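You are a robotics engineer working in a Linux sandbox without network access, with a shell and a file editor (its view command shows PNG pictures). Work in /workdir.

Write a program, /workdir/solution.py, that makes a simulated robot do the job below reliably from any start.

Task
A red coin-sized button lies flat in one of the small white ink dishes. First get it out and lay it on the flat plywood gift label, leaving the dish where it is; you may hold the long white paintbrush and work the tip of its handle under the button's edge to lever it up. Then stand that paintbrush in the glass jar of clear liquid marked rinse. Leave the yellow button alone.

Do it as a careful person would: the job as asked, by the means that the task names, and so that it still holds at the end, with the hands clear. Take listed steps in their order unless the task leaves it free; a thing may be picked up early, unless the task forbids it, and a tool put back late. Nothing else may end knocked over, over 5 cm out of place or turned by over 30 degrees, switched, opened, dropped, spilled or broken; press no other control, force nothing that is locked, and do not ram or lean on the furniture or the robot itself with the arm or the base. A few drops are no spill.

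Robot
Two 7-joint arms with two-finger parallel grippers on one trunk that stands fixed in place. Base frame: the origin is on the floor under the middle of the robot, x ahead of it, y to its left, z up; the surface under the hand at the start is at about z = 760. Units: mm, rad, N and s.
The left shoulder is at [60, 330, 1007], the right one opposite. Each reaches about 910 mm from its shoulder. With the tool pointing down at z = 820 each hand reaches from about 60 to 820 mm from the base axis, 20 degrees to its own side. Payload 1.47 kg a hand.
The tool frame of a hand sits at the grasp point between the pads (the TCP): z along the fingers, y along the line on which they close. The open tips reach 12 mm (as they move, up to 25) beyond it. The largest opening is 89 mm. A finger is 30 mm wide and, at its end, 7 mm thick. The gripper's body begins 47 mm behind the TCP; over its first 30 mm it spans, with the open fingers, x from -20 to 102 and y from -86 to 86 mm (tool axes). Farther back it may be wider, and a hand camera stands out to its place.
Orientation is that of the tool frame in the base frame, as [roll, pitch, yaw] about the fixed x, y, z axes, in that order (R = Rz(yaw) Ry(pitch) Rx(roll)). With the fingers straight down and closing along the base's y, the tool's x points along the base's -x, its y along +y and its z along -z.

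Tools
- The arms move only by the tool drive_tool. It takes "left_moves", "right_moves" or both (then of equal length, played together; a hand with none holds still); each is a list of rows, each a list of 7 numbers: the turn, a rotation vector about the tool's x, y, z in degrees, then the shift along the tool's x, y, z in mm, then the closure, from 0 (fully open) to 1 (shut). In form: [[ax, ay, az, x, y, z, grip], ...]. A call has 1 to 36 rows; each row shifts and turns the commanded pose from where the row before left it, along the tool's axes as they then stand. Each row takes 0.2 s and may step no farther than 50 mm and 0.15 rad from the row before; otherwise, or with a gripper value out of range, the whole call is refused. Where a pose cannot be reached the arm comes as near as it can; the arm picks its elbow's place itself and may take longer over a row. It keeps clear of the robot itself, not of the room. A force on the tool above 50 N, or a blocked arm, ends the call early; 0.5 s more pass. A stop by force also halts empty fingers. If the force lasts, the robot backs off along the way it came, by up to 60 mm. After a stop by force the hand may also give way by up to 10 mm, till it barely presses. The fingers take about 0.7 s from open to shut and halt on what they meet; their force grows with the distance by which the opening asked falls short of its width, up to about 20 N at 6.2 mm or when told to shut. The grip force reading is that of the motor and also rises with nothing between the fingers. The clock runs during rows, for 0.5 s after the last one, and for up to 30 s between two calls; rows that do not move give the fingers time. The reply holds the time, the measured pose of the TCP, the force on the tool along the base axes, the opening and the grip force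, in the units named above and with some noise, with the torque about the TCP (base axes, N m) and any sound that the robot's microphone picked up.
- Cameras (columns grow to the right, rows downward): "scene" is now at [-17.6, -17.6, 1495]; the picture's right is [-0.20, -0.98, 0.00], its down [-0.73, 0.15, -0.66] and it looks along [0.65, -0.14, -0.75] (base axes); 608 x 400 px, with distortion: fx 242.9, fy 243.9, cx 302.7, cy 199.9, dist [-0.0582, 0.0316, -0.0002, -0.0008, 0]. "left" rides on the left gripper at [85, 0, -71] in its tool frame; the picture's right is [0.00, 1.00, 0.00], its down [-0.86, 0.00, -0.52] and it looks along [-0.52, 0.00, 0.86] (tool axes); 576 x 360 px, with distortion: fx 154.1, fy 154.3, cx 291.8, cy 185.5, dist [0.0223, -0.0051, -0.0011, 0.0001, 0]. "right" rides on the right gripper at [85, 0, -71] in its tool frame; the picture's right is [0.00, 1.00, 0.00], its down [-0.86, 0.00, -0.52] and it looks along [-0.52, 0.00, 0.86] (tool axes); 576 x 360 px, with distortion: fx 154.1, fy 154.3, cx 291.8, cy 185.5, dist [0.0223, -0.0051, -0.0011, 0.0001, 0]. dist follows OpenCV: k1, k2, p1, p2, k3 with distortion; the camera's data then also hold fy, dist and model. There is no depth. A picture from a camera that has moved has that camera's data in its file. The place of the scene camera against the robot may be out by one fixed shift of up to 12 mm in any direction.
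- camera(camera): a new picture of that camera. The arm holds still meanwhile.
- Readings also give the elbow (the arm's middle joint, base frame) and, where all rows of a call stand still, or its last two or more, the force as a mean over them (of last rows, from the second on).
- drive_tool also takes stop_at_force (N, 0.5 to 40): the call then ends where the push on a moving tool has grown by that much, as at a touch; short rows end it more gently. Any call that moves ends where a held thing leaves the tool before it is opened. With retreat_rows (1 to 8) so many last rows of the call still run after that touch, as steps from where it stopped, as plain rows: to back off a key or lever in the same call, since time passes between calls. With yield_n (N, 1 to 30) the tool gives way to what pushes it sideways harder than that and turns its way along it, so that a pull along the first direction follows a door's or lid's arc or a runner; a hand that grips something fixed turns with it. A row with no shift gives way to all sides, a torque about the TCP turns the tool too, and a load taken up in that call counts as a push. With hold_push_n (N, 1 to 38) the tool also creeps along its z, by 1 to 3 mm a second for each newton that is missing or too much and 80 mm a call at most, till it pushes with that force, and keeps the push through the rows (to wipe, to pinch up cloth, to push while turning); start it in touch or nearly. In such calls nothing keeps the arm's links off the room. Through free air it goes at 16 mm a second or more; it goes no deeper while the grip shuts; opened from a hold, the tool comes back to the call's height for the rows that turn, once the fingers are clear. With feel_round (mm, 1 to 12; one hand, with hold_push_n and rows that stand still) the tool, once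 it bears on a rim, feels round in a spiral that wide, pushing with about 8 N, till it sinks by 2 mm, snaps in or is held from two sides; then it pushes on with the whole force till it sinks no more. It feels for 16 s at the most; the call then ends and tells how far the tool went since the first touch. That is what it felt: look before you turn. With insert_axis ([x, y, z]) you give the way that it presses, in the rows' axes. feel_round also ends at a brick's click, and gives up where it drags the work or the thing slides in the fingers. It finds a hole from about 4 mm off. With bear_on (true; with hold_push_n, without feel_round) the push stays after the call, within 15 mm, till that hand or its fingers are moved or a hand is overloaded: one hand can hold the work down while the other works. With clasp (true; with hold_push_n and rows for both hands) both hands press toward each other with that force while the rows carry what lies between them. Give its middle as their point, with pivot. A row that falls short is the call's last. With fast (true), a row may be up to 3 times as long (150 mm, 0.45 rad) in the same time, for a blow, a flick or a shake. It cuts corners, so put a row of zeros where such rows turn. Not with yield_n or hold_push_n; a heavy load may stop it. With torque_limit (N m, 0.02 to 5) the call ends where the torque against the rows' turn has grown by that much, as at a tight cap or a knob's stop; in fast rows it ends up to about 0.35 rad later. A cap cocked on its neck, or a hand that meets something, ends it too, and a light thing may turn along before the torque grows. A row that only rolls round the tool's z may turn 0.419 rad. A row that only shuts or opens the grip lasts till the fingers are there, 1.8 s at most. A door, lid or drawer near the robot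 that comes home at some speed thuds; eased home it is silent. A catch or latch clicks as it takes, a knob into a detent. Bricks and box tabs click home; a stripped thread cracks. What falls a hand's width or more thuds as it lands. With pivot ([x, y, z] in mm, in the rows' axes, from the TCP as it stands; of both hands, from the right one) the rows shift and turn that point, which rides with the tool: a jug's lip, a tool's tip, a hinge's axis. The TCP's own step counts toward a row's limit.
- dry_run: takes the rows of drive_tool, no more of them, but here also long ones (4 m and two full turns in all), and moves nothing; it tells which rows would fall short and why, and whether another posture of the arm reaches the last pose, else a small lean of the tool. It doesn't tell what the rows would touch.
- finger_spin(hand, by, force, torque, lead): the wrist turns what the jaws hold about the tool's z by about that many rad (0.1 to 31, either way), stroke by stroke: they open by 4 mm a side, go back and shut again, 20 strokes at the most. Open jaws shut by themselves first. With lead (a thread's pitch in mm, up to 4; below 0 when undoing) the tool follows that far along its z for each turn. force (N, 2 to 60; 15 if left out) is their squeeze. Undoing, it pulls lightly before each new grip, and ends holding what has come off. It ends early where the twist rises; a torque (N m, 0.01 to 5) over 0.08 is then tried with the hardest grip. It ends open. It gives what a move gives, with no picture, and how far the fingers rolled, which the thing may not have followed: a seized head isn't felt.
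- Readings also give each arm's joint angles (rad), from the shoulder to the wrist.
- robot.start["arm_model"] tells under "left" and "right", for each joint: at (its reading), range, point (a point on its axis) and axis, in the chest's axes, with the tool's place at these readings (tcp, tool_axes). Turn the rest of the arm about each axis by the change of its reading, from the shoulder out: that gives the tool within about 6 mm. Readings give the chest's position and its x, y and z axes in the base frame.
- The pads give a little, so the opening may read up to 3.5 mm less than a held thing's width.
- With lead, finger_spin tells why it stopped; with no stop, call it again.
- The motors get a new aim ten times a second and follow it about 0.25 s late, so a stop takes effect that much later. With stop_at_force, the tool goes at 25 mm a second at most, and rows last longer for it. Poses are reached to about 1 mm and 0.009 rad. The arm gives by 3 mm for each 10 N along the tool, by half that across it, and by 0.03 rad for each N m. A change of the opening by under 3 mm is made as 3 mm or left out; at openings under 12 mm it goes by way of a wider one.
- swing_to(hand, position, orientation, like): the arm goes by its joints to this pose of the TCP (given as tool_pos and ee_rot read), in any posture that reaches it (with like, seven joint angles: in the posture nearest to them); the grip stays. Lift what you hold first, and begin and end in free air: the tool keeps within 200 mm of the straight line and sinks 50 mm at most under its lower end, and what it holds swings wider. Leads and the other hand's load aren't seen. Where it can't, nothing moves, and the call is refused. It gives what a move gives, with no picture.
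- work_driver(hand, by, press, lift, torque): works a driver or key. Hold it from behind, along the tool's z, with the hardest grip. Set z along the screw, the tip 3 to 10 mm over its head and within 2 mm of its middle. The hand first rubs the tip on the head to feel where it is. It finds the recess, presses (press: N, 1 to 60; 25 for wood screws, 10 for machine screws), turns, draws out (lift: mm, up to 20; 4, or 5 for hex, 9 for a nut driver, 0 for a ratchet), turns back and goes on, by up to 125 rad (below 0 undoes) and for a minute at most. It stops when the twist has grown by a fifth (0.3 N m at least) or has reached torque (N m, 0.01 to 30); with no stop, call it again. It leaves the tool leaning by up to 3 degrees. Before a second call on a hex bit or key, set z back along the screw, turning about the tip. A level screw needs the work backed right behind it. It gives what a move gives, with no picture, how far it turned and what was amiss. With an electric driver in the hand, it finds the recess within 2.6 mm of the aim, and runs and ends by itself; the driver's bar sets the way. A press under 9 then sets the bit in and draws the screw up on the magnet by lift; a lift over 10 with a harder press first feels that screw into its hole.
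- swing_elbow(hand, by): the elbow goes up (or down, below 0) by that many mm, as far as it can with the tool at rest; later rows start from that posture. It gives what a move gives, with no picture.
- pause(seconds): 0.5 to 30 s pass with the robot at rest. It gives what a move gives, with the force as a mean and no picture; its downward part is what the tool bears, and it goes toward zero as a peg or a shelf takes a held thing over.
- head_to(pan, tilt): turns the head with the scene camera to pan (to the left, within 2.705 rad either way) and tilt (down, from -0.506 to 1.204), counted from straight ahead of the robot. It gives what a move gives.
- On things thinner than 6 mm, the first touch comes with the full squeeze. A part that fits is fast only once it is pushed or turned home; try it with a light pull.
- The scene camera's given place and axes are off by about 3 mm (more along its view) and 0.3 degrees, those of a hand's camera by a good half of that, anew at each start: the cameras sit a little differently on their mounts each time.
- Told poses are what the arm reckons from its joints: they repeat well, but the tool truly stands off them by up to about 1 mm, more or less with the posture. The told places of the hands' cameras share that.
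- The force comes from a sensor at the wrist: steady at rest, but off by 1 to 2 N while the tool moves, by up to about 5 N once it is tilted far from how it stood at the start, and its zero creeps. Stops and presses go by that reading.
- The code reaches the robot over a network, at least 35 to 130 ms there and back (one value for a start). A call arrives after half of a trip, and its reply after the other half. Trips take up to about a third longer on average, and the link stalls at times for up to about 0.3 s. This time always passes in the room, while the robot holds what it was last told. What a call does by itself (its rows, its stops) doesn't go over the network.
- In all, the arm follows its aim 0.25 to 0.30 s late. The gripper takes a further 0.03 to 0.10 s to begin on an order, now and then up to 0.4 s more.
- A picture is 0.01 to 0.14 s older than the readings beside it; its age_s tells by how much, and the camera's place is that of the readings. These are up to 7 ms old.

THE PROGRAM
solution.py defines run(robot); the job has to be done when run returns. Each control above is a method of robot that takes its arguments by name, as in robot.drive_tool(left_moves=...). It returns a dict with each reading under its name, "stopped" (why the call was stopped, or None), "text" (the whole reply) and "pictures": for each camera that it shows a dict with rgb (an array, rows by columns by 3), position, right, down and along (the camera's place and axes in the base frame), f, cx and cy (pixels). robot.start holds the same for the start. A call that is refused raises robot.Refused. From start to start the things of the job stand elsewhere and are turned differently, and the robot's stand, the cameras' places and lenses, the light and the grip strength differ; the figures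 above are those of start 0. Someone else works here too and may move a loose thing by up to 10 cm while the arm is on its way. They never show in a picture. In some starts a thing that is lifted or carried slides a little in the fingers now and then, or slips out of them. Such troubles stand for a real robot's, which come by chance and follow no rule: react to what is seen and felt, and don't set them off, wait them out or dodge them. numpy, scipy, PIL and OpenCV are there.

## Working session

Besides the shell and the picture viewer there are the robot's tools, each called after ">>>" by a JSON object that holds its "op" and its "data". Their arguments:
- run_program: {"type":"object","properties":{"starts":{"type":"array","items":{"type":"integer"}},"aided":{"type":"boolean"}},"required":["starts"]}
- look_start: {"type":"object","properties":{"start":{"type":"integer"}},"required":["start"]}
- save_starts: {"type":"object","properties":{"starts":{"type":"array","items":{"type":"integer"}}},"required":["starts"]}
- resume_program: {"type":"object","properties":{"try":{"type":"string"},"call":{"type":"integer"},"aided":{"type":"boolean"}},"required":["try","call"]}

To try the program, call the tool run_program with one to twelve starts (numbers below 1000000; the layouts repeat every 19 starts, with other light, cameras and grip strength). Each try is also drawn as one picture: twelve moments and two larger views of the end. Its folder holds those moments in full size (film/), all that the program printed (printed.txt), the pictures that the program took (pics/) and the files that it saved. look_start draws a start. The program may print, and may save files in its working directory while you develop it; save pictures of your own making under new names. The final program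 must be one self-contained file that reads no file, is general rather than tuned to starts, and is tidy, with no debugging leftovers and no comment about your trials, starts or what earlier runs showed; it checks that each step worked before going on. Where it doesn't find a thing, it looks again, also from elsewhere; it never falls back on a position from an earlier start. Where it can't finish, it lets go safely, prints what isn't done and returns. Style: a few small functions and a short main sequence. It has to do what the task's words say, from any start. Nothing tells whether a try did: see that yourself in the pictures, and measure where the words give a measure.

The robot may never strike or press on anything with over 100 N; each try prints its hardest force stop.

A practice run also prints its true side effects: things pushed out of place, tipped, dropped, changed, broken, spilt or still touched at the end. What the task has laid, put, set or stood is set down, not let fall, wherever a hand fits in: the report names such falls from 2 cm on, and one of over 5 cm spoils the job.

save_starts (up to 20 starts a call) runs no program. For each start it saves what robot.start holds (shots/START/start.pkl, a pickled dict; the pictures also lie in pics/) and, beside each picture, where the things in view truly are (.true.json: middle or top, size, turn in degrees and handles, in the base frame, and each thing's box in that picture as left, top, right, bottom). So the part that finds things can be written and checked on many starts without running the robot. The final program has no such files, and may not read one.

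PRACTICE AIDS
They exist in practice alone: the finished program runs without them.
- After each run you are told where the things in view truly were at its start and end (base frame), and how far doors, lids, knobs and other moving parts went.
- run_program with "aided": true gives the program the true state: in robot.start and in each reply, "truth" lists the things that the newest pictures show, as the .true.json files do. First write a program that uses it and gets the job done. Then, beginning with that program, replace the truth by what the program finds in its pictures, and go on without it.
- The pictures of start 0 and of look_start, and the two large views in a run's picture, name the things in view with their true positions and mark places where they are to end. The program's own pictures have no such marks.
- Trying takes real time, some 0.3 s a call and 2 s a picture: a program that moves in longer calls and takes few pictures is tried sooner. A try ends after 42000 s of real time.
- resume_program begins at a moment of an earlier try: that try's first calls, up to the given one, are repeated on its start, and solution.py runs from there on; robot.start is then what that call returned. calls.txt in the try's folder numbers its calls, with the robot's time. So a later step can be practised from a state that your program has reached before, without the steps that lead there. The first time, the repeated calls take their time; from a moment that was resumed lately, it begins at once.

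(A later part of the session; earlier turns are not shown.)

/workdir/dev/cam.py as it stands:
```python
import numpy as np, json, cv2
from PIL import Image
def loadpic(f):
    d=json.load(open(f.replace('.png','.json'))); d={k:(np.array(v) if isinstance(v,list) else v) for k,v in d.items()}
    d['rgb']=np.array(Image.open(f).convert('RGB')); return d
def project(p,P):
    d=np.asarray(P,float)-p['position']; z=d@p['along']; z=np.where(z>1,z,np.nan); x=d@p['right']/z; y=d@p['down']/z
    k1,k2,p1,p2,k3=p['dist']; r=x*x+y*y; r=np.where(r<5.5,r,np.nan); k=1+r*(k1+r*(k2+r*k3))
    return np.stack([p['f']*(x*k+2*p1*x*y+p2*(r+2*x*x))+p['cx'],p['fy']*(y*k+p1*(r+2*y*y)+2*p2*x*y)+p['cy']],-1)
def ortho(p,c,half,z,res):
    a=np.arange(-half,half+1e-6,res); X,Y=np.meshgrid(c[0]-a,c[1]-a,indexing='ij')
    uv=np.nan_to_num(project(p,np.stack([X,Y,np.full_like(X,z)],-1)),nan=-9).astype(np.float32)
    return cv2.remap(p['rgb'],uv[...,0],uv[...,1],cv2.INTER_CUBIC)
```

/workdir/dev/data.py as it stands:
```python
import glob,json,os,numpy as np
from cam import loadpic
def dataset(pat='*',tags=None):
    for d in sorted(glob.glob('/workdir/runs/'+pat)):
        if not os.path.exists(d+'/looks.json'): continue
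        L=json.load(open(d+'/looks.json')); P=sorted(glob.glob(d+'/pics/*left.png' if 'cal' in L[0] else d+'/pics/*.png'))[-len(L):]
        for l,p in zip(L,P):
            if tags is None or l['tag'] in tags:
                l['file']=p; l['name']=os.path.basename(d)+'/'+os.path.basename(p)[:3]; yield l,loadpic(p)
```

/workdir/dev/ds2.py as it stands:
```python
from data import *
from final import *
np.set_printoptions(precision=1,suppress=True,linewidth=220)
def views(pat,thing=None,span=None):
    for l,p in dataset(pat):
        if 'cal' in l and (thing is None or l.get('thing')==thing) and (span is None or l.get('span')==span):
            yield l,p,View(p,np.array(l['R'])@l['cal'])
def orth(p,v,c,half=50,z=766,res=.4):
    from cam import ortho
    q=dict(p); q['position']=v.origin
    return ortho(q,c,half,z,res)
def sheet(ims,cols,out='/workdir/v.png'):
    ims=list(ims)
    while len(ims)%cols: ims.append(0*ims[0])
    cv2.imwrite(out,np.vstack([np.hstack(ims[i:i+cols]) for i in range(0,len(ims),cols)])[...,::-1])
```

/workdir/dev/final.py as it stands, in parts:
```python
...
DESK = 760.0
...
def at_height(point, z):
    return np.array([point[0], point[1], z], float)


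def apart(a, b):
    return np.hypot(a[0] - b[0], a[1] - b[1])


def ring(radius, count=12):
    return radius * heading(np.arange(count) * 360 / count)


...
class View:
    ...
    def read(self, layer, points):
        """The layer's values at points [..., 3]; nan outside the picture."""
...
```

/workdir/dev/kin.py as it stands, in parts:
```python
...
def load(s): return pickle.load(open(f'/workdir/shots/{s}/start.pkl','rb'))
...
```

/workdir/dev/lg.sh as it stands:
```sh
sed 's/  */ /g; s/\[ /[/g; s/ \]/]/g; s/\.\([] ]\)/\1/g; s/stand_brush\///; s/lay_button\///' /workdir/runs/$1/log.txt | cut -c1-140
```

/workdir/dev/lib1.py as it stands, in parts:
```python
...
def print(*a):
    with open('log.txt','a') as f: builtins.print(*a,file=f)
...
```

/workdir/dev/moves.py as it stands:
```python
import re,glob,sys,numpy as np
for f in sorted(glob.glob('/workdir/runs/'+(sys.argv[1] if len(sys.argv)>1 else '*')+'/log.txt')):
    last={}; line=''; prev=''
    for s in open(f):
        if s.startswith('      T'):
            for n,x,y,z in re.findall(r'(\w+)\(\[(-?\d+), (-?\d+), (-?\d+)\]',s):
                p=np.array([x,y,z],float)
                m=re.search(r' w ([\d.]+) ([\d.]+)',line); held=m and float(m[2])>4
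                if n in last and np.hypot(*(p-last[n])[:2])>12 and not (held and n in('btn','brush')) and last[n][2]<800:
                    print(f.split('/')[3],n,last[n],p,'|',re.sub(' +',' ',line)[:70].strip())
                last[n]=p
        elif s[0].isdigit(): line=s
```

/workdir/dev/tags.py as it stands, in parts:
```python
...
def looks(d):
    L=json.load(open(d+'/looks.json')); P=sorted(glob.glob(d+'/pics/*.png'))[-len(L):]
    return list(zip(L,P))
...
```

>>> {"op": "run_program", "data": {"starts": [38,39,40,41,49,51], "aided": true}}

```text
start 38: the program ran to its end; ended at 360 s after 233 calls; force stops 0; side effects: none; picture: runs/012_start38/film.png
truly, at the start (base frame, mm): red two-hole button middle [749.0, 84.0, 768.0], turned -90.0 degrees; plywood gift label middle [304.0, 13.0, 761.0], turned 20.0 degrees; white filbert brush middle [711.0, 28.0, 767.0], turned 47.0 degrees; rinse jar middle [349.0, -199.0, 792.0], turned -13.0 degrees; sponge middle [620.0, 580.0, 776.0]; yellow two-hole button middle [400.0, -50.0, 762.0], turned -90.0 degrees; thanks stamp middle [770.0, 510.0, 795.0], turned -90.0 degrees
truly, at the end (base frame, mm): red two-hole button middle [309.0, 15.0, 765.0], turned 127.0 degrees; plywood gift label middle [304.0, 13.0, 761.0], turned 20.0 degrees; white filbert brush middle [396.0, -188.0, 853.0], turned -155.0 degrees; rinse jar middle [349.0, -200.0, 792.0], turned -13.0 degrees; yellow two-hole button middle [400.0, -50.0, 762.0], turned -90.0 degrees; unglazed tile coaster middle [590.0, -385.0, 764.0], turned -90.0 degrees; grey foam cleaning dauber middle [630.0, -470.0, 795.0], turned -90.0 degrees; clean mixing dish middle [710.0, -385.0, 767.0], turned -90.0 degrees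; felt ink dauber middle [690.0, -470.0, 795.0], turned -90.0 degrees; stained paper towel middle [758.0, -53.0, 762.0], its own corners [[612.0, 35.0, 762.0], [620.0, -153.0, 762.0], [905.0, -141.0, 762.0], [896.0, 48.0, 762.0]], 100% lying open
truly, parts that move: platform lid turns from 0 (shut) to 172 (open) degrees: -0.2 at the start, -0.2 to -0.2 on the way, -0.2 at the end; spray pump slides from 0 (shut) to 6 (open) mm: -0 at the start, -0 to -0 on the way, -0 at the end
Setback: the held thing slipped out.
Setback: the held thing slipped out.
Setback: the held thing slipped out.

start 39: the program ran to its end; ended at 918 s after 679 calls; force stops 0; side effects: none; picture: runs/012_start39/film.png
truly, at the start (base frame, mm): red two-hole button middle [749.0, 34.0, 768.0], turned -90.0 degrees; plywood gift label middle [314.0, -16.0, 761.0], turned 45.0 degrees; white filbert brush middle [711.0, -23.0, 767.0], turned 47.0 degrees; rinse jar middle [489.0, -179.0, 792.0], turned -84.0 degrees; platform lid middle [611.0, 229.0, 774.0], turned to -0.2 degrees (shut 0.0, open 172.0); stamping platform middle [612.0, 231.0, 769.0], turned -90.0 degrees; yellow two-hole button middle [400.0, -100.0, 762.0], turned -90.0 degrees; dish of thinned peach ink middle [749.0, 34.0, 769.0], turned -90.0 degrees; black ink cube lid middle [750.0, 210.0, 776.0], turned -90.0 degrees; black ink cube middle [750.0, 210.0, 768.0], turned -90.0 degrees; three-colour ink swatch middle [782.0, 115.0, 761.0], its own corners [[750.0, 146.0, 760.0], [750.0, 83.0, 762.0], [813.0, 83.0, 762.0], [813.0, 146.0, 760.0]], 100% lying open
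truly, at the end (base frame, mm): red two-hole button middle [626.0, 122.0, 762.0], turned -157.0 degrees; plywood gift label middle [314.0, -16.0, 761.0], turned 45.0 degrees; white filbert brush middle [711.0, -23.0, 767.0], turned 47.0 degrees; rinse jar middle [489.0, -179.0, 792.0], turned -84.0 degrees; platform lid middle [612.0, 228.0, 774.0], turned to -0.2 degrees (shut 0.0, open 172.0); stamping platform middle [613.0, 230.0, 769.0], turned -90.0 degrees; black ink cube lid middle [750.0, 210.0, 776.0], turned -90.0 degrees; black ink cube middle [750.0, 210.0, 768.0], turned -90.0 degrees; dish of thinned peach ink middle [748.0, 33.0, 769.0], turned -90.0 degrees; three-colour ink swatch middle [782.0, 115.0, 761.0], its own corners [[750.0, 146.0, 760.0], [750.0, 83.0, 762.0], [813.0, 83.0, 762.0], [813.0, 146.0, 760.0]], 100% lying open; grey ink swatch middle [855.0, 115.0, 761.0], its own corners [[824.0, 146.0, 760.0], [824.0, 83.0, 762.0], [886.0, 83.0, 762.0], [886.0, 146.0, 760.0]], 100% lying open; dish of thinned rose ink middle [843.0, 31.0, 769.0], turned -90.0 degrees; ink pad middle [774.0, 330.0, 767.0], turned -90.0 degrees; white card middle [762.0, -99.0, 763.0], its own corners [[709.0, -29.0, 762.0], [708.0, -169.0, 763.0], [816.0, -169.0, 763.0], [817.0, -30.0, 763.0]], 100% lying open; stained paper towel middle [758.0, -102.0, 762.0], its own corners [[612.0, -14.0, 762.0], [620.0, -203.0, 762.0], [904.0, -191.0, 762.0], [897.0, -2.0, 762.0]], 100% lying open; craft mat middle [761.0, -105.0, 761.0], turned -90.0 degrees
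truly, parts that move: platform lid turns from 0 (shut) to 172 (open) degrees: -0.2 at the start, -0.2 to -0.2 on the way, -0.2 at the end; ink pad lid turns from 0 (shut) to 180 (open) degrees: 180 at the start, 180 to 180 on the way, 180 at the end
Setback: the button could not be picked up.
Setback: the button could not be picked up.
Setback: the button could not be picked up.
Setback: the button could not be picked up.
Setback: the button could not be picked up.
Setback: the button could not be picked up.
Setback: the button could not be picked up.
Setback: the button could not be picked up.

start 40: the program ran to its end; ended at 436 s after 306 calls; force stops 1, the hardest at 50 N; side effects: none; picture: runs/012_start40/film.png
truly, at the start (base frame, mm): red two-hole button middle [699.0, 34.0, 768.0], turned -90.0 degrees; plywood gift label middle [311.0, 58.0, 761.0], turned -14.0 degrees; white filbert brush middle [661.0, -23.0, 767.0], turned 47.0 degrees; rinse jar middle [501.0, -38.0, 792.0], turned 70.0 degrees; yellow two-hole button middle [350.0, -100.0, 762.0], turned -90.0 degrees; platform lid middle [561.0, 229.0, 774.0], turned to -0.2 degrees (shut 0.0, open 172.0); stamping platform middle [562.0, 231.0, 769.0], turned -90.0 degrees; stained paper towel middle [708.0, -102.0, 762.0], its own corners [[562.0, -14.0, 762.0], [570.0, -203.0, 762.0], [854.0, -191.0, 762.0], [847.0, -2.0, 762.0]], 100% lying open; rose ink cap middle [766.0, -257.0, 843.0], turned -90.0 degrees; craft mat middle [711.0, -105.0, 761.0], turned -90.0 degrees; white card middle [712.0, -99.0, 763.0], its own corners [[659.0, -29.0, 762.0], [658.0, -169.0, 763.0], [766.0, -169.0, 763.0], [767.0, -30.0, 763.0]], 100% lying open; spray pump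 middle [760.0, -323.0, 858.0], slid to -0.0 (shut 0.0, open 6.0); unglazed tile coaster middle [540.0, -435.0, 764.0], turned -90.0 degrees; black ink cube lid middle [700.0, 210.0, 776.0], turned -90.0 degrees; black ink cube middle [700.0, 210.0, 768.0], turned -90.0 degrees; rose ink bottle middle [766.0, -257.0, 811.0], turned -90.0 degrees
truly, at the end (base frame, mm): red two-hole button middle [310.0, 60.0, 765.0], turned -150.0 degrees; plywood gift label middle [312.0, 58.0, 761.0], turned -14.0 degrees; white filbert brush middle [535.0, 16.0, 766.0], turned -169.0 degrees; rinse jar middle [499.0, -40.0, 792.0], turned 70.0 degrees; dish of thinned peach ink middle [699.0, 34.0, 769.0], turned -90.0 degrees; stained paper towel middle [708.0, -103.0, 762.0], its own corners [[562.0, -14.0, 762.0], [570.0, -203.0, 762.0], [855.0, -191.0, 762.0], [847.0, -2.0, 762.0]], 100% lying open; white card middle [712.0, -99.0, 763.0], its own corners [[659.0, -29.0, 763.0], [658.0, -169.0, 763.0], [766.0, -169.0, 763.0], [767.0, -30.0, 763.0]], 100% lying open; platform lid middle [561.0, 229.0, 774.0], turned to -0.2 degrees (shut 0.0, open 172.0); craft mat middle [711.0, -105.0, 761.0], turned -90.0 degrees; stamping platform middle [562.0, 231.0, 769.0], turned -90.0 degrees; three-colour ink swatch middle [732.0, 115.0, 761.0], its own corners [[700.0, 146.0, 760.0], [700.0, 83.0, 762.0], [763.0, 83.0, 762.0], [763.0, 146.0, 760.0]], 100% lying open; yellow two-hole button middle [350.0, -100.0, 762.0], turned -90.0 degrees; black ink cube lid middle [700.0, 210.0, 776.0], turned -90.0 degrees; dish of thinned rose ink middle [793.0, 31.0, 769.0], turned -90.0 degrees; black ink cube middle [700.0, 210.0, 768.0], turned -90.0 degrees; grey ink swatch middle [805.0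, 115.0, 761.0], its own corners [[774.0, 146.0, 760.0], [774.0, 83.0, 762.0], [836.0, 83.0, 762.0], [836.0, 146.0, 760.0]], 100% lying open
truly, parts that move: platform lid turns from 0 (shut) to 172 (open) degrees: -0.2 at the start, -0.2 to -0.2 on the way, -0.2 at the end; spray pump slides from 0 (shut) to 6 (open) mm: -0 at the start, -0 to -0 on the way, -0 at the end
Setback: the held thing slipped out.
Setback: the brush could not be picked up.
Setback: the brush could not be picked up.
Setback: the brush could not be picked up.
Setback: the brush could not be picked up.
Setback: the brush could not be picked up.
Setback: the brush could not be picked up.
Setback: the brush could not be picked up.
Setback: the brush could not be picked up.

start 41: the program crashed; ended at 46 s after 27 calls; force stops 0; side effects: none; picture: runs/012_start41/film.png
truly, at the start (base frame, mm): red two-hole button middle [749.0, 84.0, 768.0], turned -90.0 degrees; plywood gift label middle [343.0, 89.0, 761.0], turned 37.0 degrees; white filbert brush middle [711.0, 27.0, 767.0], turned 47.0 degrees; rinse jar middle [472.0, -100.0, 792.0], turned 122.0 degrees; yellow two-hole button middle [400.0, -50.0, 762.0], turned -90.0 degrees
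truly, at the end (base frame, mm): red two-hole button middle [421.0, 101.0, 762.0], turned -80.0 degrees; plywood gift label middle [343.0, 89.0, 761.0], turned 37.0 degrees; white filbert brush middle [711.0, 27.0, 767.0], turned 47.0 degrees; rinse jar middle [472.0, -100.0, 792.0], turned 122.0 degrees; yellow two-hole button middle [400.0, -50.0, 762.0], turned -90.0 degrees; platform lid middle [611.0, 279.0, 774.0], turned to -0.2 degrees (shut 0.0, open 172.0); stamping platform middle [612.0, 281.0, 769.0], turned -90.0 degrees; dish of thinned peach ink middle [748.0, 83.0, 769.0], turned -90.0 degrees; black ink cube lid middle [750.0, 260.0, 776.0], turned -90.0 degrees; black ink cube middle [750.0, 260.0, 768.0], turned -90.0 degrees; three-colour ink swatch middle [782.0, 165.0, 761.0], its own corners [[750.0, 196.0, 760.0], [750.0, 133.0, 762.0], [813.0, 133.0, 762.0], [813.0, 196.0, 760.0]], 100% lying open; stained paper towel middle [758.0, -52.0, 762.0], its own corners [[612.0, 36.0, 762.0], [620.0, -153.0, 762.0], [904.0, -141.0, 762.0], [897.0, 48.0, 762.0]], 100% lying open; white card middle [762.0, -49.0, 763.0], its own corners [[709.0, 21.0, 762.0], [708.0, -119.0, 763.0], [816.0, -119.0, 763.0], [817.0, 20.0, 763.0]], 100% lying open; craft mat middle [761.0, -55.0, 761.0], turned -90.0 degrees
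truly, parts that move: platform lid turns from 0 (shut) to 172 (open) degrees: -0.2 at the start, -0.2 to -0.2 on the way, -0.2 at the end
Traceback (most recent call last):
  File "solution.py", line 632, in run
    put_button(arm, spot, direction); withdraw(arm); log('PLACED')
    ~~~~~~~~~~^^^^^^^^^^^^^^^^^^^^^^
  File "solution.py", line 613, in put_button
    set_down(arm, *button_pose(spot, turn, lean))
    ~~~~~~~~^^^^^^^^^^^^^^^^^^^^^^^^^^^^^^^^^^^^^
  File "solution.py", line 397, in set_down
    arm.land(position + 10 * UP, axes)
    ~~~~~~~~^^^^^^^^^^^^^^^^^^^^^^^^^^
  File "solution.py", line 324, in land
    self.go(position + 60 * UP, axes)
    ~~~~~~~^^^^^^^^^^^^^^^^^^^^^^^^^^
  File "solution.py", line 309, in go
    require(self.move(position, axes) and np.linalg.norm(self.position - position) < 10, "the arm fell short")
            ~~~~~~~~~^^^^^^^^^^^^^^^^
  File "solution.py", line 303, in move
    self.drive(rows[first:first + 36], **options)
    ~~~~~~~~~~^^^^^^^^^^^^^^^^^^^^^^^^^^^^^^^^^^^
  File "solution.py", line 297, in drive
    raise Setback("the held thing slipped out")
<run_path>.Setback: the held thing slipped out

start 49: the program ran to its end; ended at 252 s after 159 calls; force stops 0; side effects: none; picture: runs/012_start49/film.png
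truly, at the start (base frame, mm): red two-hole button middle [749.0, 134.0, 768.0], turned -90.0 degrees; plywood gift label middle [498.0, 74.0, 761.0], turned 158.0 degrees; white filbert brush middle [711.0, 77.0, 767.0], turned 47.0 degrees; rinse jar middle [320.0, 58.0, 792.0], turned -28.0 degrees; yellow two-hole button middle [400.0, 0.0, 762.0], turned -90.0 degrees; platform lid middle [611.0, 329.0, 774.0], turned to -0.2 degrees (shut 0.0, open 172.0); stamping platform middle [612.0, 331.0, 769.0], turned -90.0 degrees; unglazed tile coaster middle [590.0, -335.0, 764.0], turned -90.0 degrees
truly, at the end (base frame, mm): red two-hole button middle [495.0, 78.0, 765.0], turned -66.0 degrees; plywood gift label middle [498.0, 74.0, 761.0], turned 158.0 degrees; white filbert brush middle [364.0, 89.0, 856.0], turned -55.0 degrees; rinse jar middle [320.0, 58.0, 792.0], turned -28.0 degrees; yellow two-hole button middle [400.0, 0.0, 762.0], turned -90.0 degrees
truly, parts that move: platform lid turns from 0 (shut) to 172 (open) degrees: -0.2 at the start, -0.2 to -0.2 on the way, -0.2 at the end; spray pump slides from 0 (shut) to 6 (open) mm: -0 at the start, -0 to -0 on the way, -0 at the end

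start 51: the program ran to its end; ended at 479 s after 306 calls; force stops 0; side effects: none; picture: runs/012_start51/film.png
truly, at the start (base frame, mm): red two-hole button middle [699.0, 84.0, 768.0], turned -90.0 degrees; plywood gift label middle [449.0, -19.0, 761.0], turned 32.0 degrees; white filbert brush middle [661.0, 27.0, 767.0], turned 47.0 degrees; rinse jar middle [392.0, 111.0, 792.0], turned 170.0 degrees; yellow two-hole button middle [350.0, -50.0, 762.0], turned -90.0 degrees; platform lid middle [561.0, 279.0, 774.0], turned to -0.2 degrees (shut 0.0, open 172.0); stamping platform middle [562.0, 281.0, 769.0], turned -90.0 degrees
truly, at the end (base frame, mm): red two-hole button middle [450.0, -17.0, 765.0], turned -142.0 degrees; plywood gift label middle [449.0, -19.0, 761.0], turned 32.0 degrees; white filbert brush middle [435.0, 154.0, 856.0], turned -41.0 degrees; rinse jar middle [392.0, 111.0, 792.0], turned 170.0 degrees; platform lid middle [560.0, 277.0, 774.0], turned to -0.2 degrees (shut 0.0, open 172.0); stamping platform middle [561.0, 279.0, 769.0], turned -89.0 degrees; black ink cube lid middle [700.0, 260.0, 776.0], turned -90.0 degrees; black ink cube middle [700.0, 260.0, 768.0], turned -90.0 degrees; sponge middle [570.0, 580.0, 776.0]; ink pad middle [724.0, 380.0, 767.0], turned -90.0 degrees; yellow two-hole button middle [350.0, -50.0, 762.0], turned -90.0 degrees
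truly, parts that move: platform lid turns from 0 (shut) to 172 (open) degrees: -0.2 at the start, -0.2 to -0.2 on the way, -0.2 at the end; ink pad lid turns from 0 (shut) to 180 (open) degrees: 180 at the start, 180 to 180 on the way, 180 at the end; spray pump slides from 0 (shut) to 6 (open) mm: -0 at the start, -0 to -0 on the way, -0 at the end
Setback: the held thing slipped out.
Setback: the white brush was not found.
Setback: the white brush was not found.
Setback: the white brush was not found.
Setback: the white brush was not found.
Setback: the white brush was not found.
Setback: the white brush was not found.
Setback: the white brush was not found.
Setback: the white brush was not found.
```

```bash
cd /workdir; for r in 38 39 40 41 49 51; do echo == $r; sh dev/lg.sh 012_start$r | grep -A1 -E "the held|CASE|DROPPED|PLACED|force above|50 N|blocked" | grep -v "^--" | cut -c1-110 | head -14; done; python3 dev/moves.py '012*' | cut -c1-130
```

```text
== 38
CASE (304, 13) [350.8 -148.1 760] 90 (560, -60, 0)
14 25.0 find [748.8 86.3 864.7] [180 -4 -20] w 88.8 0.0 F [-0.1 0.2 0.1] 
PLACED
34 58.5 find [311.3 13.2 865.3] [180 0 -51] w 29.6 0.0 F [-0.1 0 0.1] 
84 138.1 find [328 -10.6 865.4] [180 0 -41] w 21.6 0.0 F [-0.3 -0.1 0.1] stopped in row 11 (left hand): the he
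 T btn([265, -99, 762], 122, 180)
114 184.8 set_down/land/touch [310.3 13.5 794.2] [-180 0 -52] w 21.6 0.0 F [-0.1 0.2 0.3] stopped in row 7 (le
 T btn([308, 15, 765], 131, 180)
136 219.9 rise [309.4 14.5 865.3] [180 0 -52] w 22.1 0.1 F [-0.3 0.4 -0.2] stopped in row 3 (left hand): the h
 T btn([311, 19, 765], 127, 180)
DROPPED
191 302.3 withdraw/rise [560.5 -60.8 1039.7] [180 0 -38] w 20.0 0.0 F [-0.4 0.5 0] 
== 39
CASE (314, -16) [618.9 118.3 769] 90 (700, 20, 60)
16 25.9 find [745.5 35 862.2] [-180 -8 -23] w 88.9 0.1 F [0.1 -0.2 0] 
PLACED
38 66.0 find [316 -16.2 864.9] [-180 0 -54] w 29.6 0.0 F [0.1 0.7 -0.3] 
== 40
CASE (311, 58) [671.1 82.3 769] 120 look
14 21.0 find [699.4 34.6 864] [180 0 -25] w 88.8 0.0 F [0.2 -0.1 0.1] 
PLACED
36 60.6 find [310.5 58.2 866.1] [180 0 -47] w 29.6 0.0 F [0.3 -0.4 0] 
DROPPED
136 216.8 withdraw/rise [545.7 16.9 1039.8] [-180 0 -33] w 20.0 0.0 F [-0.1 -0.3 0] 
== 41
CASE (343, 89) [328.1 109.8 763] 0 (520, 60, 160)
14 23.5 find [746.9 85 864.5] [-180 -5 -20] w 88.9 0.1 F [0 0.3 0.4] 
27 46.3 set_down/land [395.8 104.2 858.4] [178 -3 -3] w 21.6 0.1 F [0 0.5 0] stopped in row 12 (left hand): th
 T btn([421, 101, 762], -80, 0)
== 49
CASE (498, 74) [371.9 58 760] 0 tilted
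16 25.9 find [748.3 134.7 865.5] [-180 -2 -16] w 88.8 0.1 F [0.4 0 0.3] 
PLACED
38 66.2 find [499.5 75.1 864.8] [-180 0 -30] w 29.7 0.1 F [0.6 0.1 0.6] 
DROPPED
116 187.8 withdraw/rise [409.4 138.7 1028.9] [180 57 -146] w 20.0 0.0 F [0.3 -0.2 1.1] 
== 51
CASE (449, -19) [471.4 243.9 769] 0 above
14 20.4 find [700.8 83.4 865.4] [180 0 -21] w 88.8 0.1 F [-0.3 0 -0.3] 
PLACED
36 59.5 find [451.7 -19.4 863.9] [-180 0 -41] w 29.7 0.0 F [-0.2 -0.4 0.1] 
86 129.0 find [445.1 36.1 865] [-180 0 -13] w 21.6 0.0 F [0.1 -0.1 -0.1] stopped in row 12 (left hand): the he
 T btn([442, 50, 762], -137, 0)
DROPPED
148 220.9 withdraw/rise [417.6 136.7 1028.7] [-179 57 -133] w 20.0 0.1 F [-0.7 -0.4 0] 
012_start38 btn [ 349. -129.  762.] [ 436. -176.  762.] | 51 81.3 pick_up/land [ 352.4 -131.2 802.8] [180 0 -57] w 29.6 0.1 F [
012_start51 btn [469. 244. 762.] [419. 206. 762.] | 55 84.1 pick_up/land [473.7 242.7 802.8] [180 0 -12] w 29.7 0.0 F [ 0.
```

```bash
cd /workdir && sh dev/lg.sh 012_start40 | sed -n '/DROPPED/,$p' | grep -v "grip\|SEE" | head -44 | cut -c1-112; echo; sh dev/lg.sh 012_start39 | sed -n '/PLACED/,$p' | grep "land/touch\|T btn" | head -12 | cut -c1-100
```

```text
DROPPED
136 216.8 withdraw/rise [545.7 16.9 1039.8] [-180 0 -33] w 20.0 0.0 F [-0.1 -0.3 0] 
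 T brush([535, 16, 766], -169, 89)
138 219.4 button_is_laid/find [312.8 58.9 864.5] [-180 0 -47] w 20.0 0.0 F [-0.3 -0.4 0.2] 
140 220.3 button_is_laid/find [312.1 58.6 865.7] [-180 0 -48] w 20.0 0.0 F [0.2 -0.4 0.2] 
143 225.8 find [668.2 -27.3 899] [180 -1 -43] w 26.0 0.1 F [0 -0.4 0.3] 
145 228.4 find [530.4 1 900.5] [-180 0 -21] w 26.0 0.1 F [0 -0.4 0] 
147 229.8 pick_up/land [542.3 10.6 863] [180 0 -32] w 26.0 0.1 F [-0.2 -0.5 0.1] 
148 233.3 pick_up/land [542.6 10.9 805.1] [180 0 -32] w 26.0 0.2 F [0 -0.1 0.7] TOUCH
149 234.2 pick_up [541.6 10.6 806] [180 0 -32] w 26.0 0.0 F [0 -0.5 0.3] 
155 241.7 pick_up/touch [541.5 10.7 803] [180 0 -32] w 11.2 0.1 F [-0.1 -0.5 0.2] 
!!! SETBACK the brush could not be picked up
159 247.9 withdraw/rise [541.7 10.1 1039.1] [180 0 -32] w 7.6 0.0 F [-0.1 -0.5 0] 
160 250.6 button_is_laid/find [313.4 58.5 865.3] [-180 0 -47] w 7.6 0.1 F [0 -0.6 0.3] 
162 251.4 button_is_laid/find [311.6 57.6 865.1] [-180 0 -47] w 7.6 0.0 F [0.1 -0.5 0.1] 
165 254.9 find [542.2 10.6 899.3] [180 0 -32] w 26.8 0.1 F [0.1 -0.5 0.1] 
167 256.1 pick_up/land [541.6 11.4 862.9] [-180 0 -32] w 26.8 0.0 F [-0.1 -0.6 0] 
168 259.1 pick_up/land [542.5 11.8 804.9] [-180 0 -32] w 26.4 0.1 F [0.1 0.8 3.8] 
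169 260.4 pick_up/land/touch [541.8 11.3 805] [-180 0 -32] w 26.8 0.2 F [0.4 -0.5 1.1] TOUCH
 T jar([500, -39, 792], 70, 0)
170 261.2 pick_up [541.6 11.6 805.5] [-180 0 -32] w 26.8 0.1 F [-0.1 -0.6 0.1] 
171 262.0 pick_up [541.6 11.7 805.3] [-180 0 -32] w 26.8 0.1 F [0 -0.7 0.2] 
172 262.9 pick_up [541.5 11.9 806.4] [-180 0 -32] w 26.8 0.1 F [-0.1 -0.6 0.2] 
178 270.4 pick_up/touch [541.6 11.7 803.3] [-180 0 -32] w 10.8 0.1 F [-0.1 -0.5 0.2] 
!!! SETBACK the brush could not be picked up
182 276.6 withdraw/rise [541.9 12.5 1039.1] [-180 0 -32] w 8.4 0.1 F [-0.1 -0.4 -0.2] 
183 279.3 button_is_laid/find [312.2 57.1 865.6] [-180 0 -47] w 8.4 0.0 F [-0.1 -0.5 0.2] 
185 280.2 button_is_laid/find [312.8 59.1 865] [-180 0 -47] w 8.4 0.0 F [0 -0.5 0.1] 
188 283.8 find [541.3 11.1 900] [180 0 -32] w 26.4 0.0 F [-0.2 -0.8 0.2] 
190 285.0 pick_up/land [542 9.6 863.2] [-180 0 -31] w 26.4 0.1 F [0.1 -0.6 0.5] 
191 288.5 pick_up/land [542.2 9.1 805.6] [180 0 -32] w 26.4 0.0 F [-0.3 -0.5 0.4] TOUCH
192 289.3 pick_up [541.8 9.4 806.8] [-180 0 -32] w 26.4 0.0 F [-0.1 -0.5 0.2] 
198 297.0 pick_up/touch [541.8 9.4 803.6] [-180 0 -32] w 10.4 0.2 F [-0.1 -0.3 0.2] 
!!! SETBACK the brush could not be picked up
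202 302.8 withdraw/rise [543.4 9.1 1038.9] [-180 0 -32] w 9.2 0.0 F [-0.2 -0.4 -0.2] 
203 305.4 button_is_laid/find [311.7 58.5 865.7] [-180 0 -47] w 9.2 0.0 F [-0.2 -0.4 0.1] 
205 306.3 button_is_laid/find [311.6 59.3 865.3] [180 0 -47] w 9.2 0.1 F [-0.3 -0.7 0.1] 
208 310.4 find [541.6 9.6 899.1] [180 0 -31] w 26.4 0.0 F [-0.3 -0.5 0.1] 
210 311.7 pick_up/land [541.6 10.9 863.1] [180 0 -31] w 26.4 0.0 F [0.3 -0.4 0.1] 
211 315.2 pick_up/land [541 9.3 806.1] [-180 0 -31] w 26.4 0.1 F [-0.2 -0.3 0.1] TOUCH
212 316.0 pick_up [541.1 9.5 807.3] [-180 0 -31] w 26.4 0.0 F [-0.1 -0.4 -0.1] 
218 322.9 pick_up/touch [541.2 9.3 804.1] [-180 0 -31] w 11.2 0.0 F [-0.1 -0.5 0.1] 
!!! SETBACK the brush could not be picked up
222 329.0 withdraw/rise [541 9.5 1039.4] [-180 0 -31] w 8.4 0.1 F [0.3 -0.2 -0.3] 

56 88.9 pick_up/land/touch [629.1 121.6 800.7] [180 0 -20] w 29.6 0.0 F [0 0.4 0.4] TOUCH
75 114.7 pick_up/land/touch [629.1 121.4 800.6] [180 0 70] w 30.8 0.1 F [0 0.2 0.7] TOUCH
94 140.3 pick_up/land/touch [628.3 120.3 800.8] [180 0 25] w 30.8 0.1 F [0 -0.2 0.3] TOUCH
113 165.9 pick_up/land/touch [629.4 121.5 800.5] [-180 0 -65] w 30.8 0.0 F [-0.1 0 -0.1] TOUCH
135 194.9 pick_up/land/touch [628.6 122.5 800.5] [-180 0 -20] w 31.2 0.1 F [0.1 -0.2 0.2] TOUCH
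154 222.1 pick_up/land/touch [629.6 121.6 800.2] [180 0 70] w 31.2 0.0 F [0.1 0.2 0.1] TOUCH
173 248.1 pick_up/land/touch [629.1 121.1 800.5] [180 0 25] w 31.2 0.1 F [0 0 0] TOUCH
192 274.0 pick_up/land/touch [629.3 121.1 800.3] [-180 0 -65] w 31.2 0.1 F [-0.2 -0.1 -0.3] TOUCH
216 304.8 pick_up/land/touch [629.2 120.7 800.5] [-180 0 -21] w 31.2 0.2 F [-0.1 0 -0.3] TOUCH
235 330.4 pick_up/land/touch [629.4 122.7 800.5] [-180 0 70] w 31.2 0.1 F [-0.4 -0.1 -0.4] TOUCH
254 355.6 pick_up/land/touch [629.4 120.9 800.6] [-180 0 25] w 31.2 0.1 F [-0.4 0.1 -0.2] TOUCH
273 379.6 pick_up/land/touch [627.9 122.2 800.3] [180 0 -65] w 31.2 0.0 F [0 0.1 -0.4] TOUCH
```

```bash
cd /workdir/dev && cat > p1.py <<'E'
from ds2 import *
ims=[]
for run in ('012_start39','012_start51'):
    V=[x for x in views(run,'btn',130) if x[0]['n']>36]
    V=[x for x in V if apart(x[0]['pos'],x[0]['truth']['btn'][0])<15]
    l,p,v=V[0]; ims.append(p['rgb']); o=orth(p,v,l['truth']['btn'][0][:2],90,775,.5); ims.append(np.pad(o[:360,:360],((0,0),(0,216),(0,0))))
sheet(ims,2)
E
python3 p1.py
```

```text
(no output)
```

View /workdir/v.png

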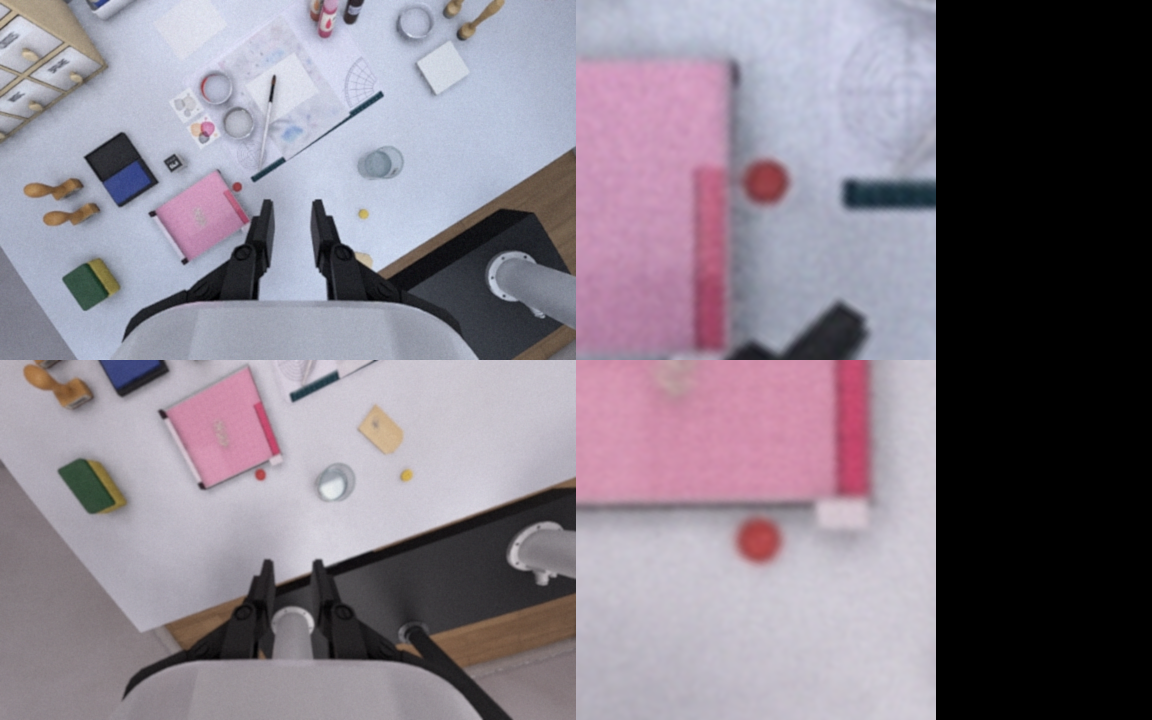

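```bash
cd /workdir && sh dev/lg.sh 012_start40 | grep -n -B4 -A3 "stopped" | cut -c1-140 | head -24; sh dev/lg.sh 012_start40 | awk '$0~/ F \[/{split($0,a,"F \\["); split(a[2],b," "); if (b[3]+0>4 || b[3]+0<-4) print}' | cut -c1-120 | head; ls runs/012_start39/pics | wc -l; python3 -c "
import json;print(len(json.load(open('runs/012_start39/looks.json'))))"
```

```text
100-78 122.8 set_down/land [312.1 57.2 858.1] [-180 0 -47] w 23.6 17.1 F [0 -0.3 0.2] 
101- T btn([310, 59, 835], -150, 6)
102-79 126.2 set_down/land [312.3 57.5 798.3] [180 0 -47] w 23.6 17.2 F [0 -0.4 0.4] 
103- T btn([310, 60, 775], -150, 6)
104:80 129.8 set_down/land/touch [312.4 56.7 792] [-180 0 -47] w 17.6 0.3 F [1.1 -0.3 2.8] stopped in row 16 (left hand): the force on the t
105- T btn([314, 63, 765], -150, 0)
106-81 131.4 withdraw/rise [311.9 57 805.3] [180 0 -47] w 21.6 0.1 F [0.1 -0.4 0] 
107- T btn([314, 64, 765], -149, 0)
302
148
```

```bash
cd /workdir && grep -n "^80 " runs/012_start40/log.txt; sed -n '78,82p' runs/012_start40/calls.txt | cut -c1-300; sh dev/lg.sh 012_start40 | sed -n '/PLACED/,/^81 /p' | grep -v "SEE\|find" | cut -c1-100 | tail -42; grep -n "^36 " runs/011_start7/log.txt
```

```text
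104:80 129.8 set_down/land/touch [312.4  56.7 792. ] [-180    0  -47] w 17.6 0.3 F [ 1.1 -0.3  2.8] stopped in row 16 (left hand): the force on the tool passed its limit 
78 122.8 s drive_tool
79 126.2 s drive_tool
80 129.8 s drive_tool
81 131.4 s drive_tool
82 133.6 s drive_tool
PLACED
51 79.2 free_button/grip [671.8 83.3 865.1] [180 0 -22] w 0.0 22.5 F [0.1 -0.3 0.3] 
52 80.0 free_button/land [669.9 89.8 864.6] [180 0 -22] w 0.0 22.6 F [0 -0.4 0] 
53 83.1 free_button/land [670.2 90.2 804.4] [-180 0 -21] w 0.0 23.1 F [0 -0.2 0.3] 
54 89.2 free_button/land/touch [670.4 89.7 789.9] [-180 0 -21] w 0.0 21.8 F [0.3 -0.1 0.5] TOUCH
 T btn([671, 84, 763], -124, 0)
55 91.2 free_button [663.9 102.2 789.7] [-180 0 -21] w 0.0 22.5 F [0.5 -0.9 2.3] 
 T btn([664, 97, 763], -124, 1)
56 92.8 free_button/rise [663.3 101.9 803.7] [-180 0 -21] w 0.0 22.7 F [0.1 -0.2 -0.1] 
 T btn([664, 97, 763], -125, 7)
57 94.0 free_button/rise [663.1 102 863.9] [-180 0 -21] w 0.0 22.9 F [-0.1 -0.2 0.2] 
65 99.7 grip [666.7 96.2 865.4] [-180 0 -21] w 30.8 0.1 F [0 -0.4 0.3] 
66 100.8 pick_up/land [666 96.9 862.5] [-180 0 -21] w 30.8 0.1 F [0 -0.1 0.4] 
67 103.9 pick_up/land [666.6 96.4 802.9] [180 0 -21] w 30.8 0.1 F [0.2 -0.2 0.4] 
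68 110.3 pick_up/land/touch [666.6 97.2 786.2] [180 0 -21] w 30.8 0.1 F [0.3 -0.3 0.5] TOUCH
69 111.2 pick_up [666.5 97 787.3] [180 0 -21] w 30.8 0.1 F [0 -0.3 0.1] 
70 112.5 pick_up/grip [666.5 97 787.4] [180 0 -21] w 28.0 0.0 F [-0.1 -0.3 0.2] 
71 113.3 pick_up/grip [666.5 97 787.4] [180 0 -21] w 24.8 0.0 F [0.1 -0.4 0.3] 
 T btn([664, 97, 763], -124, 7)
72 114.6 pick_up/touch [666.4 97 786.9] [180 0 -21] w 24.8 0.1 F [0 -0.3 0.5] TOUCH
73 115.9 pick_up/grip [666.5 96.9 787.1] [180 0 -21] w 23.6 17.5 F [0.2 -0.3 0.4] 
 T btn([664, 98, 763], -124, 7)
74 117.5 rise [666.1 96.9 800.8] [180 0 -21] w 23.6 17.6 F [0 -0.3 0.1] 
 T btn([664, 98, 777], -124, 7)
75 118.9 rise [666.2 97 864.9] [180 0 -21] w 23.6 17.8 F [0 -0.3 0.2] 
 T btn([664, 98, 841], -124, 7)
 T btn([309, 61, 841], -151, 6)
78 122.8 set_down/land [312.1 57.2 858.1] [-180 0 -47] w 23.6 17.1 F [0 -0.3 0.2] 
 T btn([310, 59, 835], -150, 6)
79 126.2 set_down/land [312.3 57.5 798.3] [180 0 -47] w 23.6 17.2 F [0 -0.4 0.4] 
 T btn([310, 60, 775], -150, 6)
80 129.8 set_down/land/touch [312.4 56.7 792] [-180 0 -47] w 17.6 0.3 F [1.1 -0.3 2.8] stopped in ro
 T btn([314, 63, 765], -150, 0)
81 131.4 withdraw/rise [311.9 57 805.3] [180 0 -47] w 21.6 0.1 F [0.1 -0.4 0] 
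48:36 64.1 set_down/land/touch [336.2 181.9 792.3] [-180    0  -28] w 21.1 0.0 F [0.  0.5 1.7] stopped in row 17 (left hand): the held thing left the tool; the comma
```

```bash
cd /workdir/dev && cat > data.py <<'E'
import glob,json,os,numpy as np
from cam import loadpic
def dataset(pat='*',tags=None):
    for d in sorted(glob.glob('/workdir/runs/'+pat)):
        if not os.path.exists(d+'/looks.json'): continue
        L=json.load(open(d+'/looks.json'))
        if 'cal' in L[0]:
            P=sorted(glob.glob(d+'/pics/*left.png'))[1:]
            L=[l for l in L if 'thing' in l or l['tag'].endswith(('in_hand','stand_brush')) or l['tag']=='' and l['R'][2][2]>-.8 and l['pos'][2]<960]
        else: P=sorted(glob.glob(d+'/pics/*.png'))[-len(L):]
        if len(L)!=len(P): print('mismatch',d[-12:],len(L),len(P))
        for l,p in zip(L,P):
            if tags is None or l['tag'] in tags:
                l['file']=p; l['name']=os.path.basename(d)+'/'+os.path.basename(p)[:3]; yield l,loadpic(p)
E
cat > p2.py <<'E'
from ds2 import *
def pink(p):
    rgb=p['rgb'].astype(np.float32); pixels=rgb[:len(rgb)//2].reshape(-1,3); level=pixels.sum(axis=1)
    white=np.median(pixels[level>=np.percentile(level,60)],axis=0)
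    r,g,b=cv2.split(cv2.GaussianBlur(rgb,(0,0),.6)/white); return np.minimum(r,b)-g, r-g
seen={}
for l,p,v in views('01[012]*','dish'):
    b=np.array(l['truth']['btn'][0],float); key=(l['name'][:11],*(b//8))
    if key in seen: continue
    seen[key]=1
    v.layers['a'],v.layers['b']=pink(p)
    around=at_height(b,DESK+16)+np.concatenate([ring(r,36) for r in (22,28,34)])
    A,B=v.read('a',around),v.read('b',around)
    print(l['name'][:11],b.astype(int),'a',np.nanpercentile(A,[50,85,100]).round(2).tolist(),'b',np.nanpercentile(B,[50,85,100]).round(2).tolist(),int((B>.2).sum()))
E
python3 p2.py | cut -c1-110 | awk 'NR%2==0 || $NF>0'
```

```text
010_start3/ [521  70 762] a [0.0, 0.01, 0.01] b [0.0, 0.01, 0.01] 0
010_start3/ [437  31 762] a [0.0, 0.01, 0.01] b [0.0, 0.01, 0.01] 0
010_start4/ [298 101 765] a [-0.17, -0.01, 0.01] b [0.09, 0.11, 0.12] 0
010_start7/ [708 143 768] a [-0.01, 0.0, 0.01] b [-0.0, 0.01, 0.06] 0
011_start14 [675 128 768] a [0.0, 0.01, 0.01] b [0.0, 0.01, 0.02] 0
011_start17 [749  84 768] a [-0.01, 0.0, 0.02] b [0.0, 0.04, 0.08] 0
011_start18 [514 170 778] a [0.08, 0.09, 0.11] b [0.27, 0.41, 0.5] 77
011_start23 [699  84 768] a [-0.02, -0.01, 0.01] b [0.0, 0.05, 0.1] 0
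011_start7/ [699 134 768] a [-0.01, -0.0, 0.01] b [0.0, 0.04, 0.1] 0
011_start8/ [749  84 768] a [-0.02, -0.0, 0.02] b [-0.0, 0.03, 0.08] 0
mismatch /012_start38 53 52
012_start38 [ 349 -129  762] a [0.0, 0.01, 0.01] b [0.0, 0.01, 0.01] 0
012_start38 [265 -99 762] a [-0.0, 0.0, 0.01] b [0.0, 0.13, 0.13] 0
012_start38 [311  19 765] a [-0.15, 0.0, 0.01] b [0.09, 0.1, 0.11] 0
012_start39 [626 122 762] a [-0.0, 0.09, 0.15] b [0.01, 0.35, 0.58] 31
012_start40 [671  84 764] a [-0.0, 0.0, 0.02] b [-0.0, 0.0, 0.03] 0
012_start40 [314  64 765] a [-0.14, 0.01, 0.01] b [0.09, 0.11, 0.11] 0
012_start49 [388  57 762] a [0.0, 0.01, 0.01] b [0.0, 0.01, 0.01] 0
012_start51 [469 244 762] a [0.0, 0.02, 0.08] b [0.0, 0.1, 0.26] 16
012_start51 [419 206 762] a [0.0, 0.01, 0.01] b [0.0, 0.01, 0.03] 0
```

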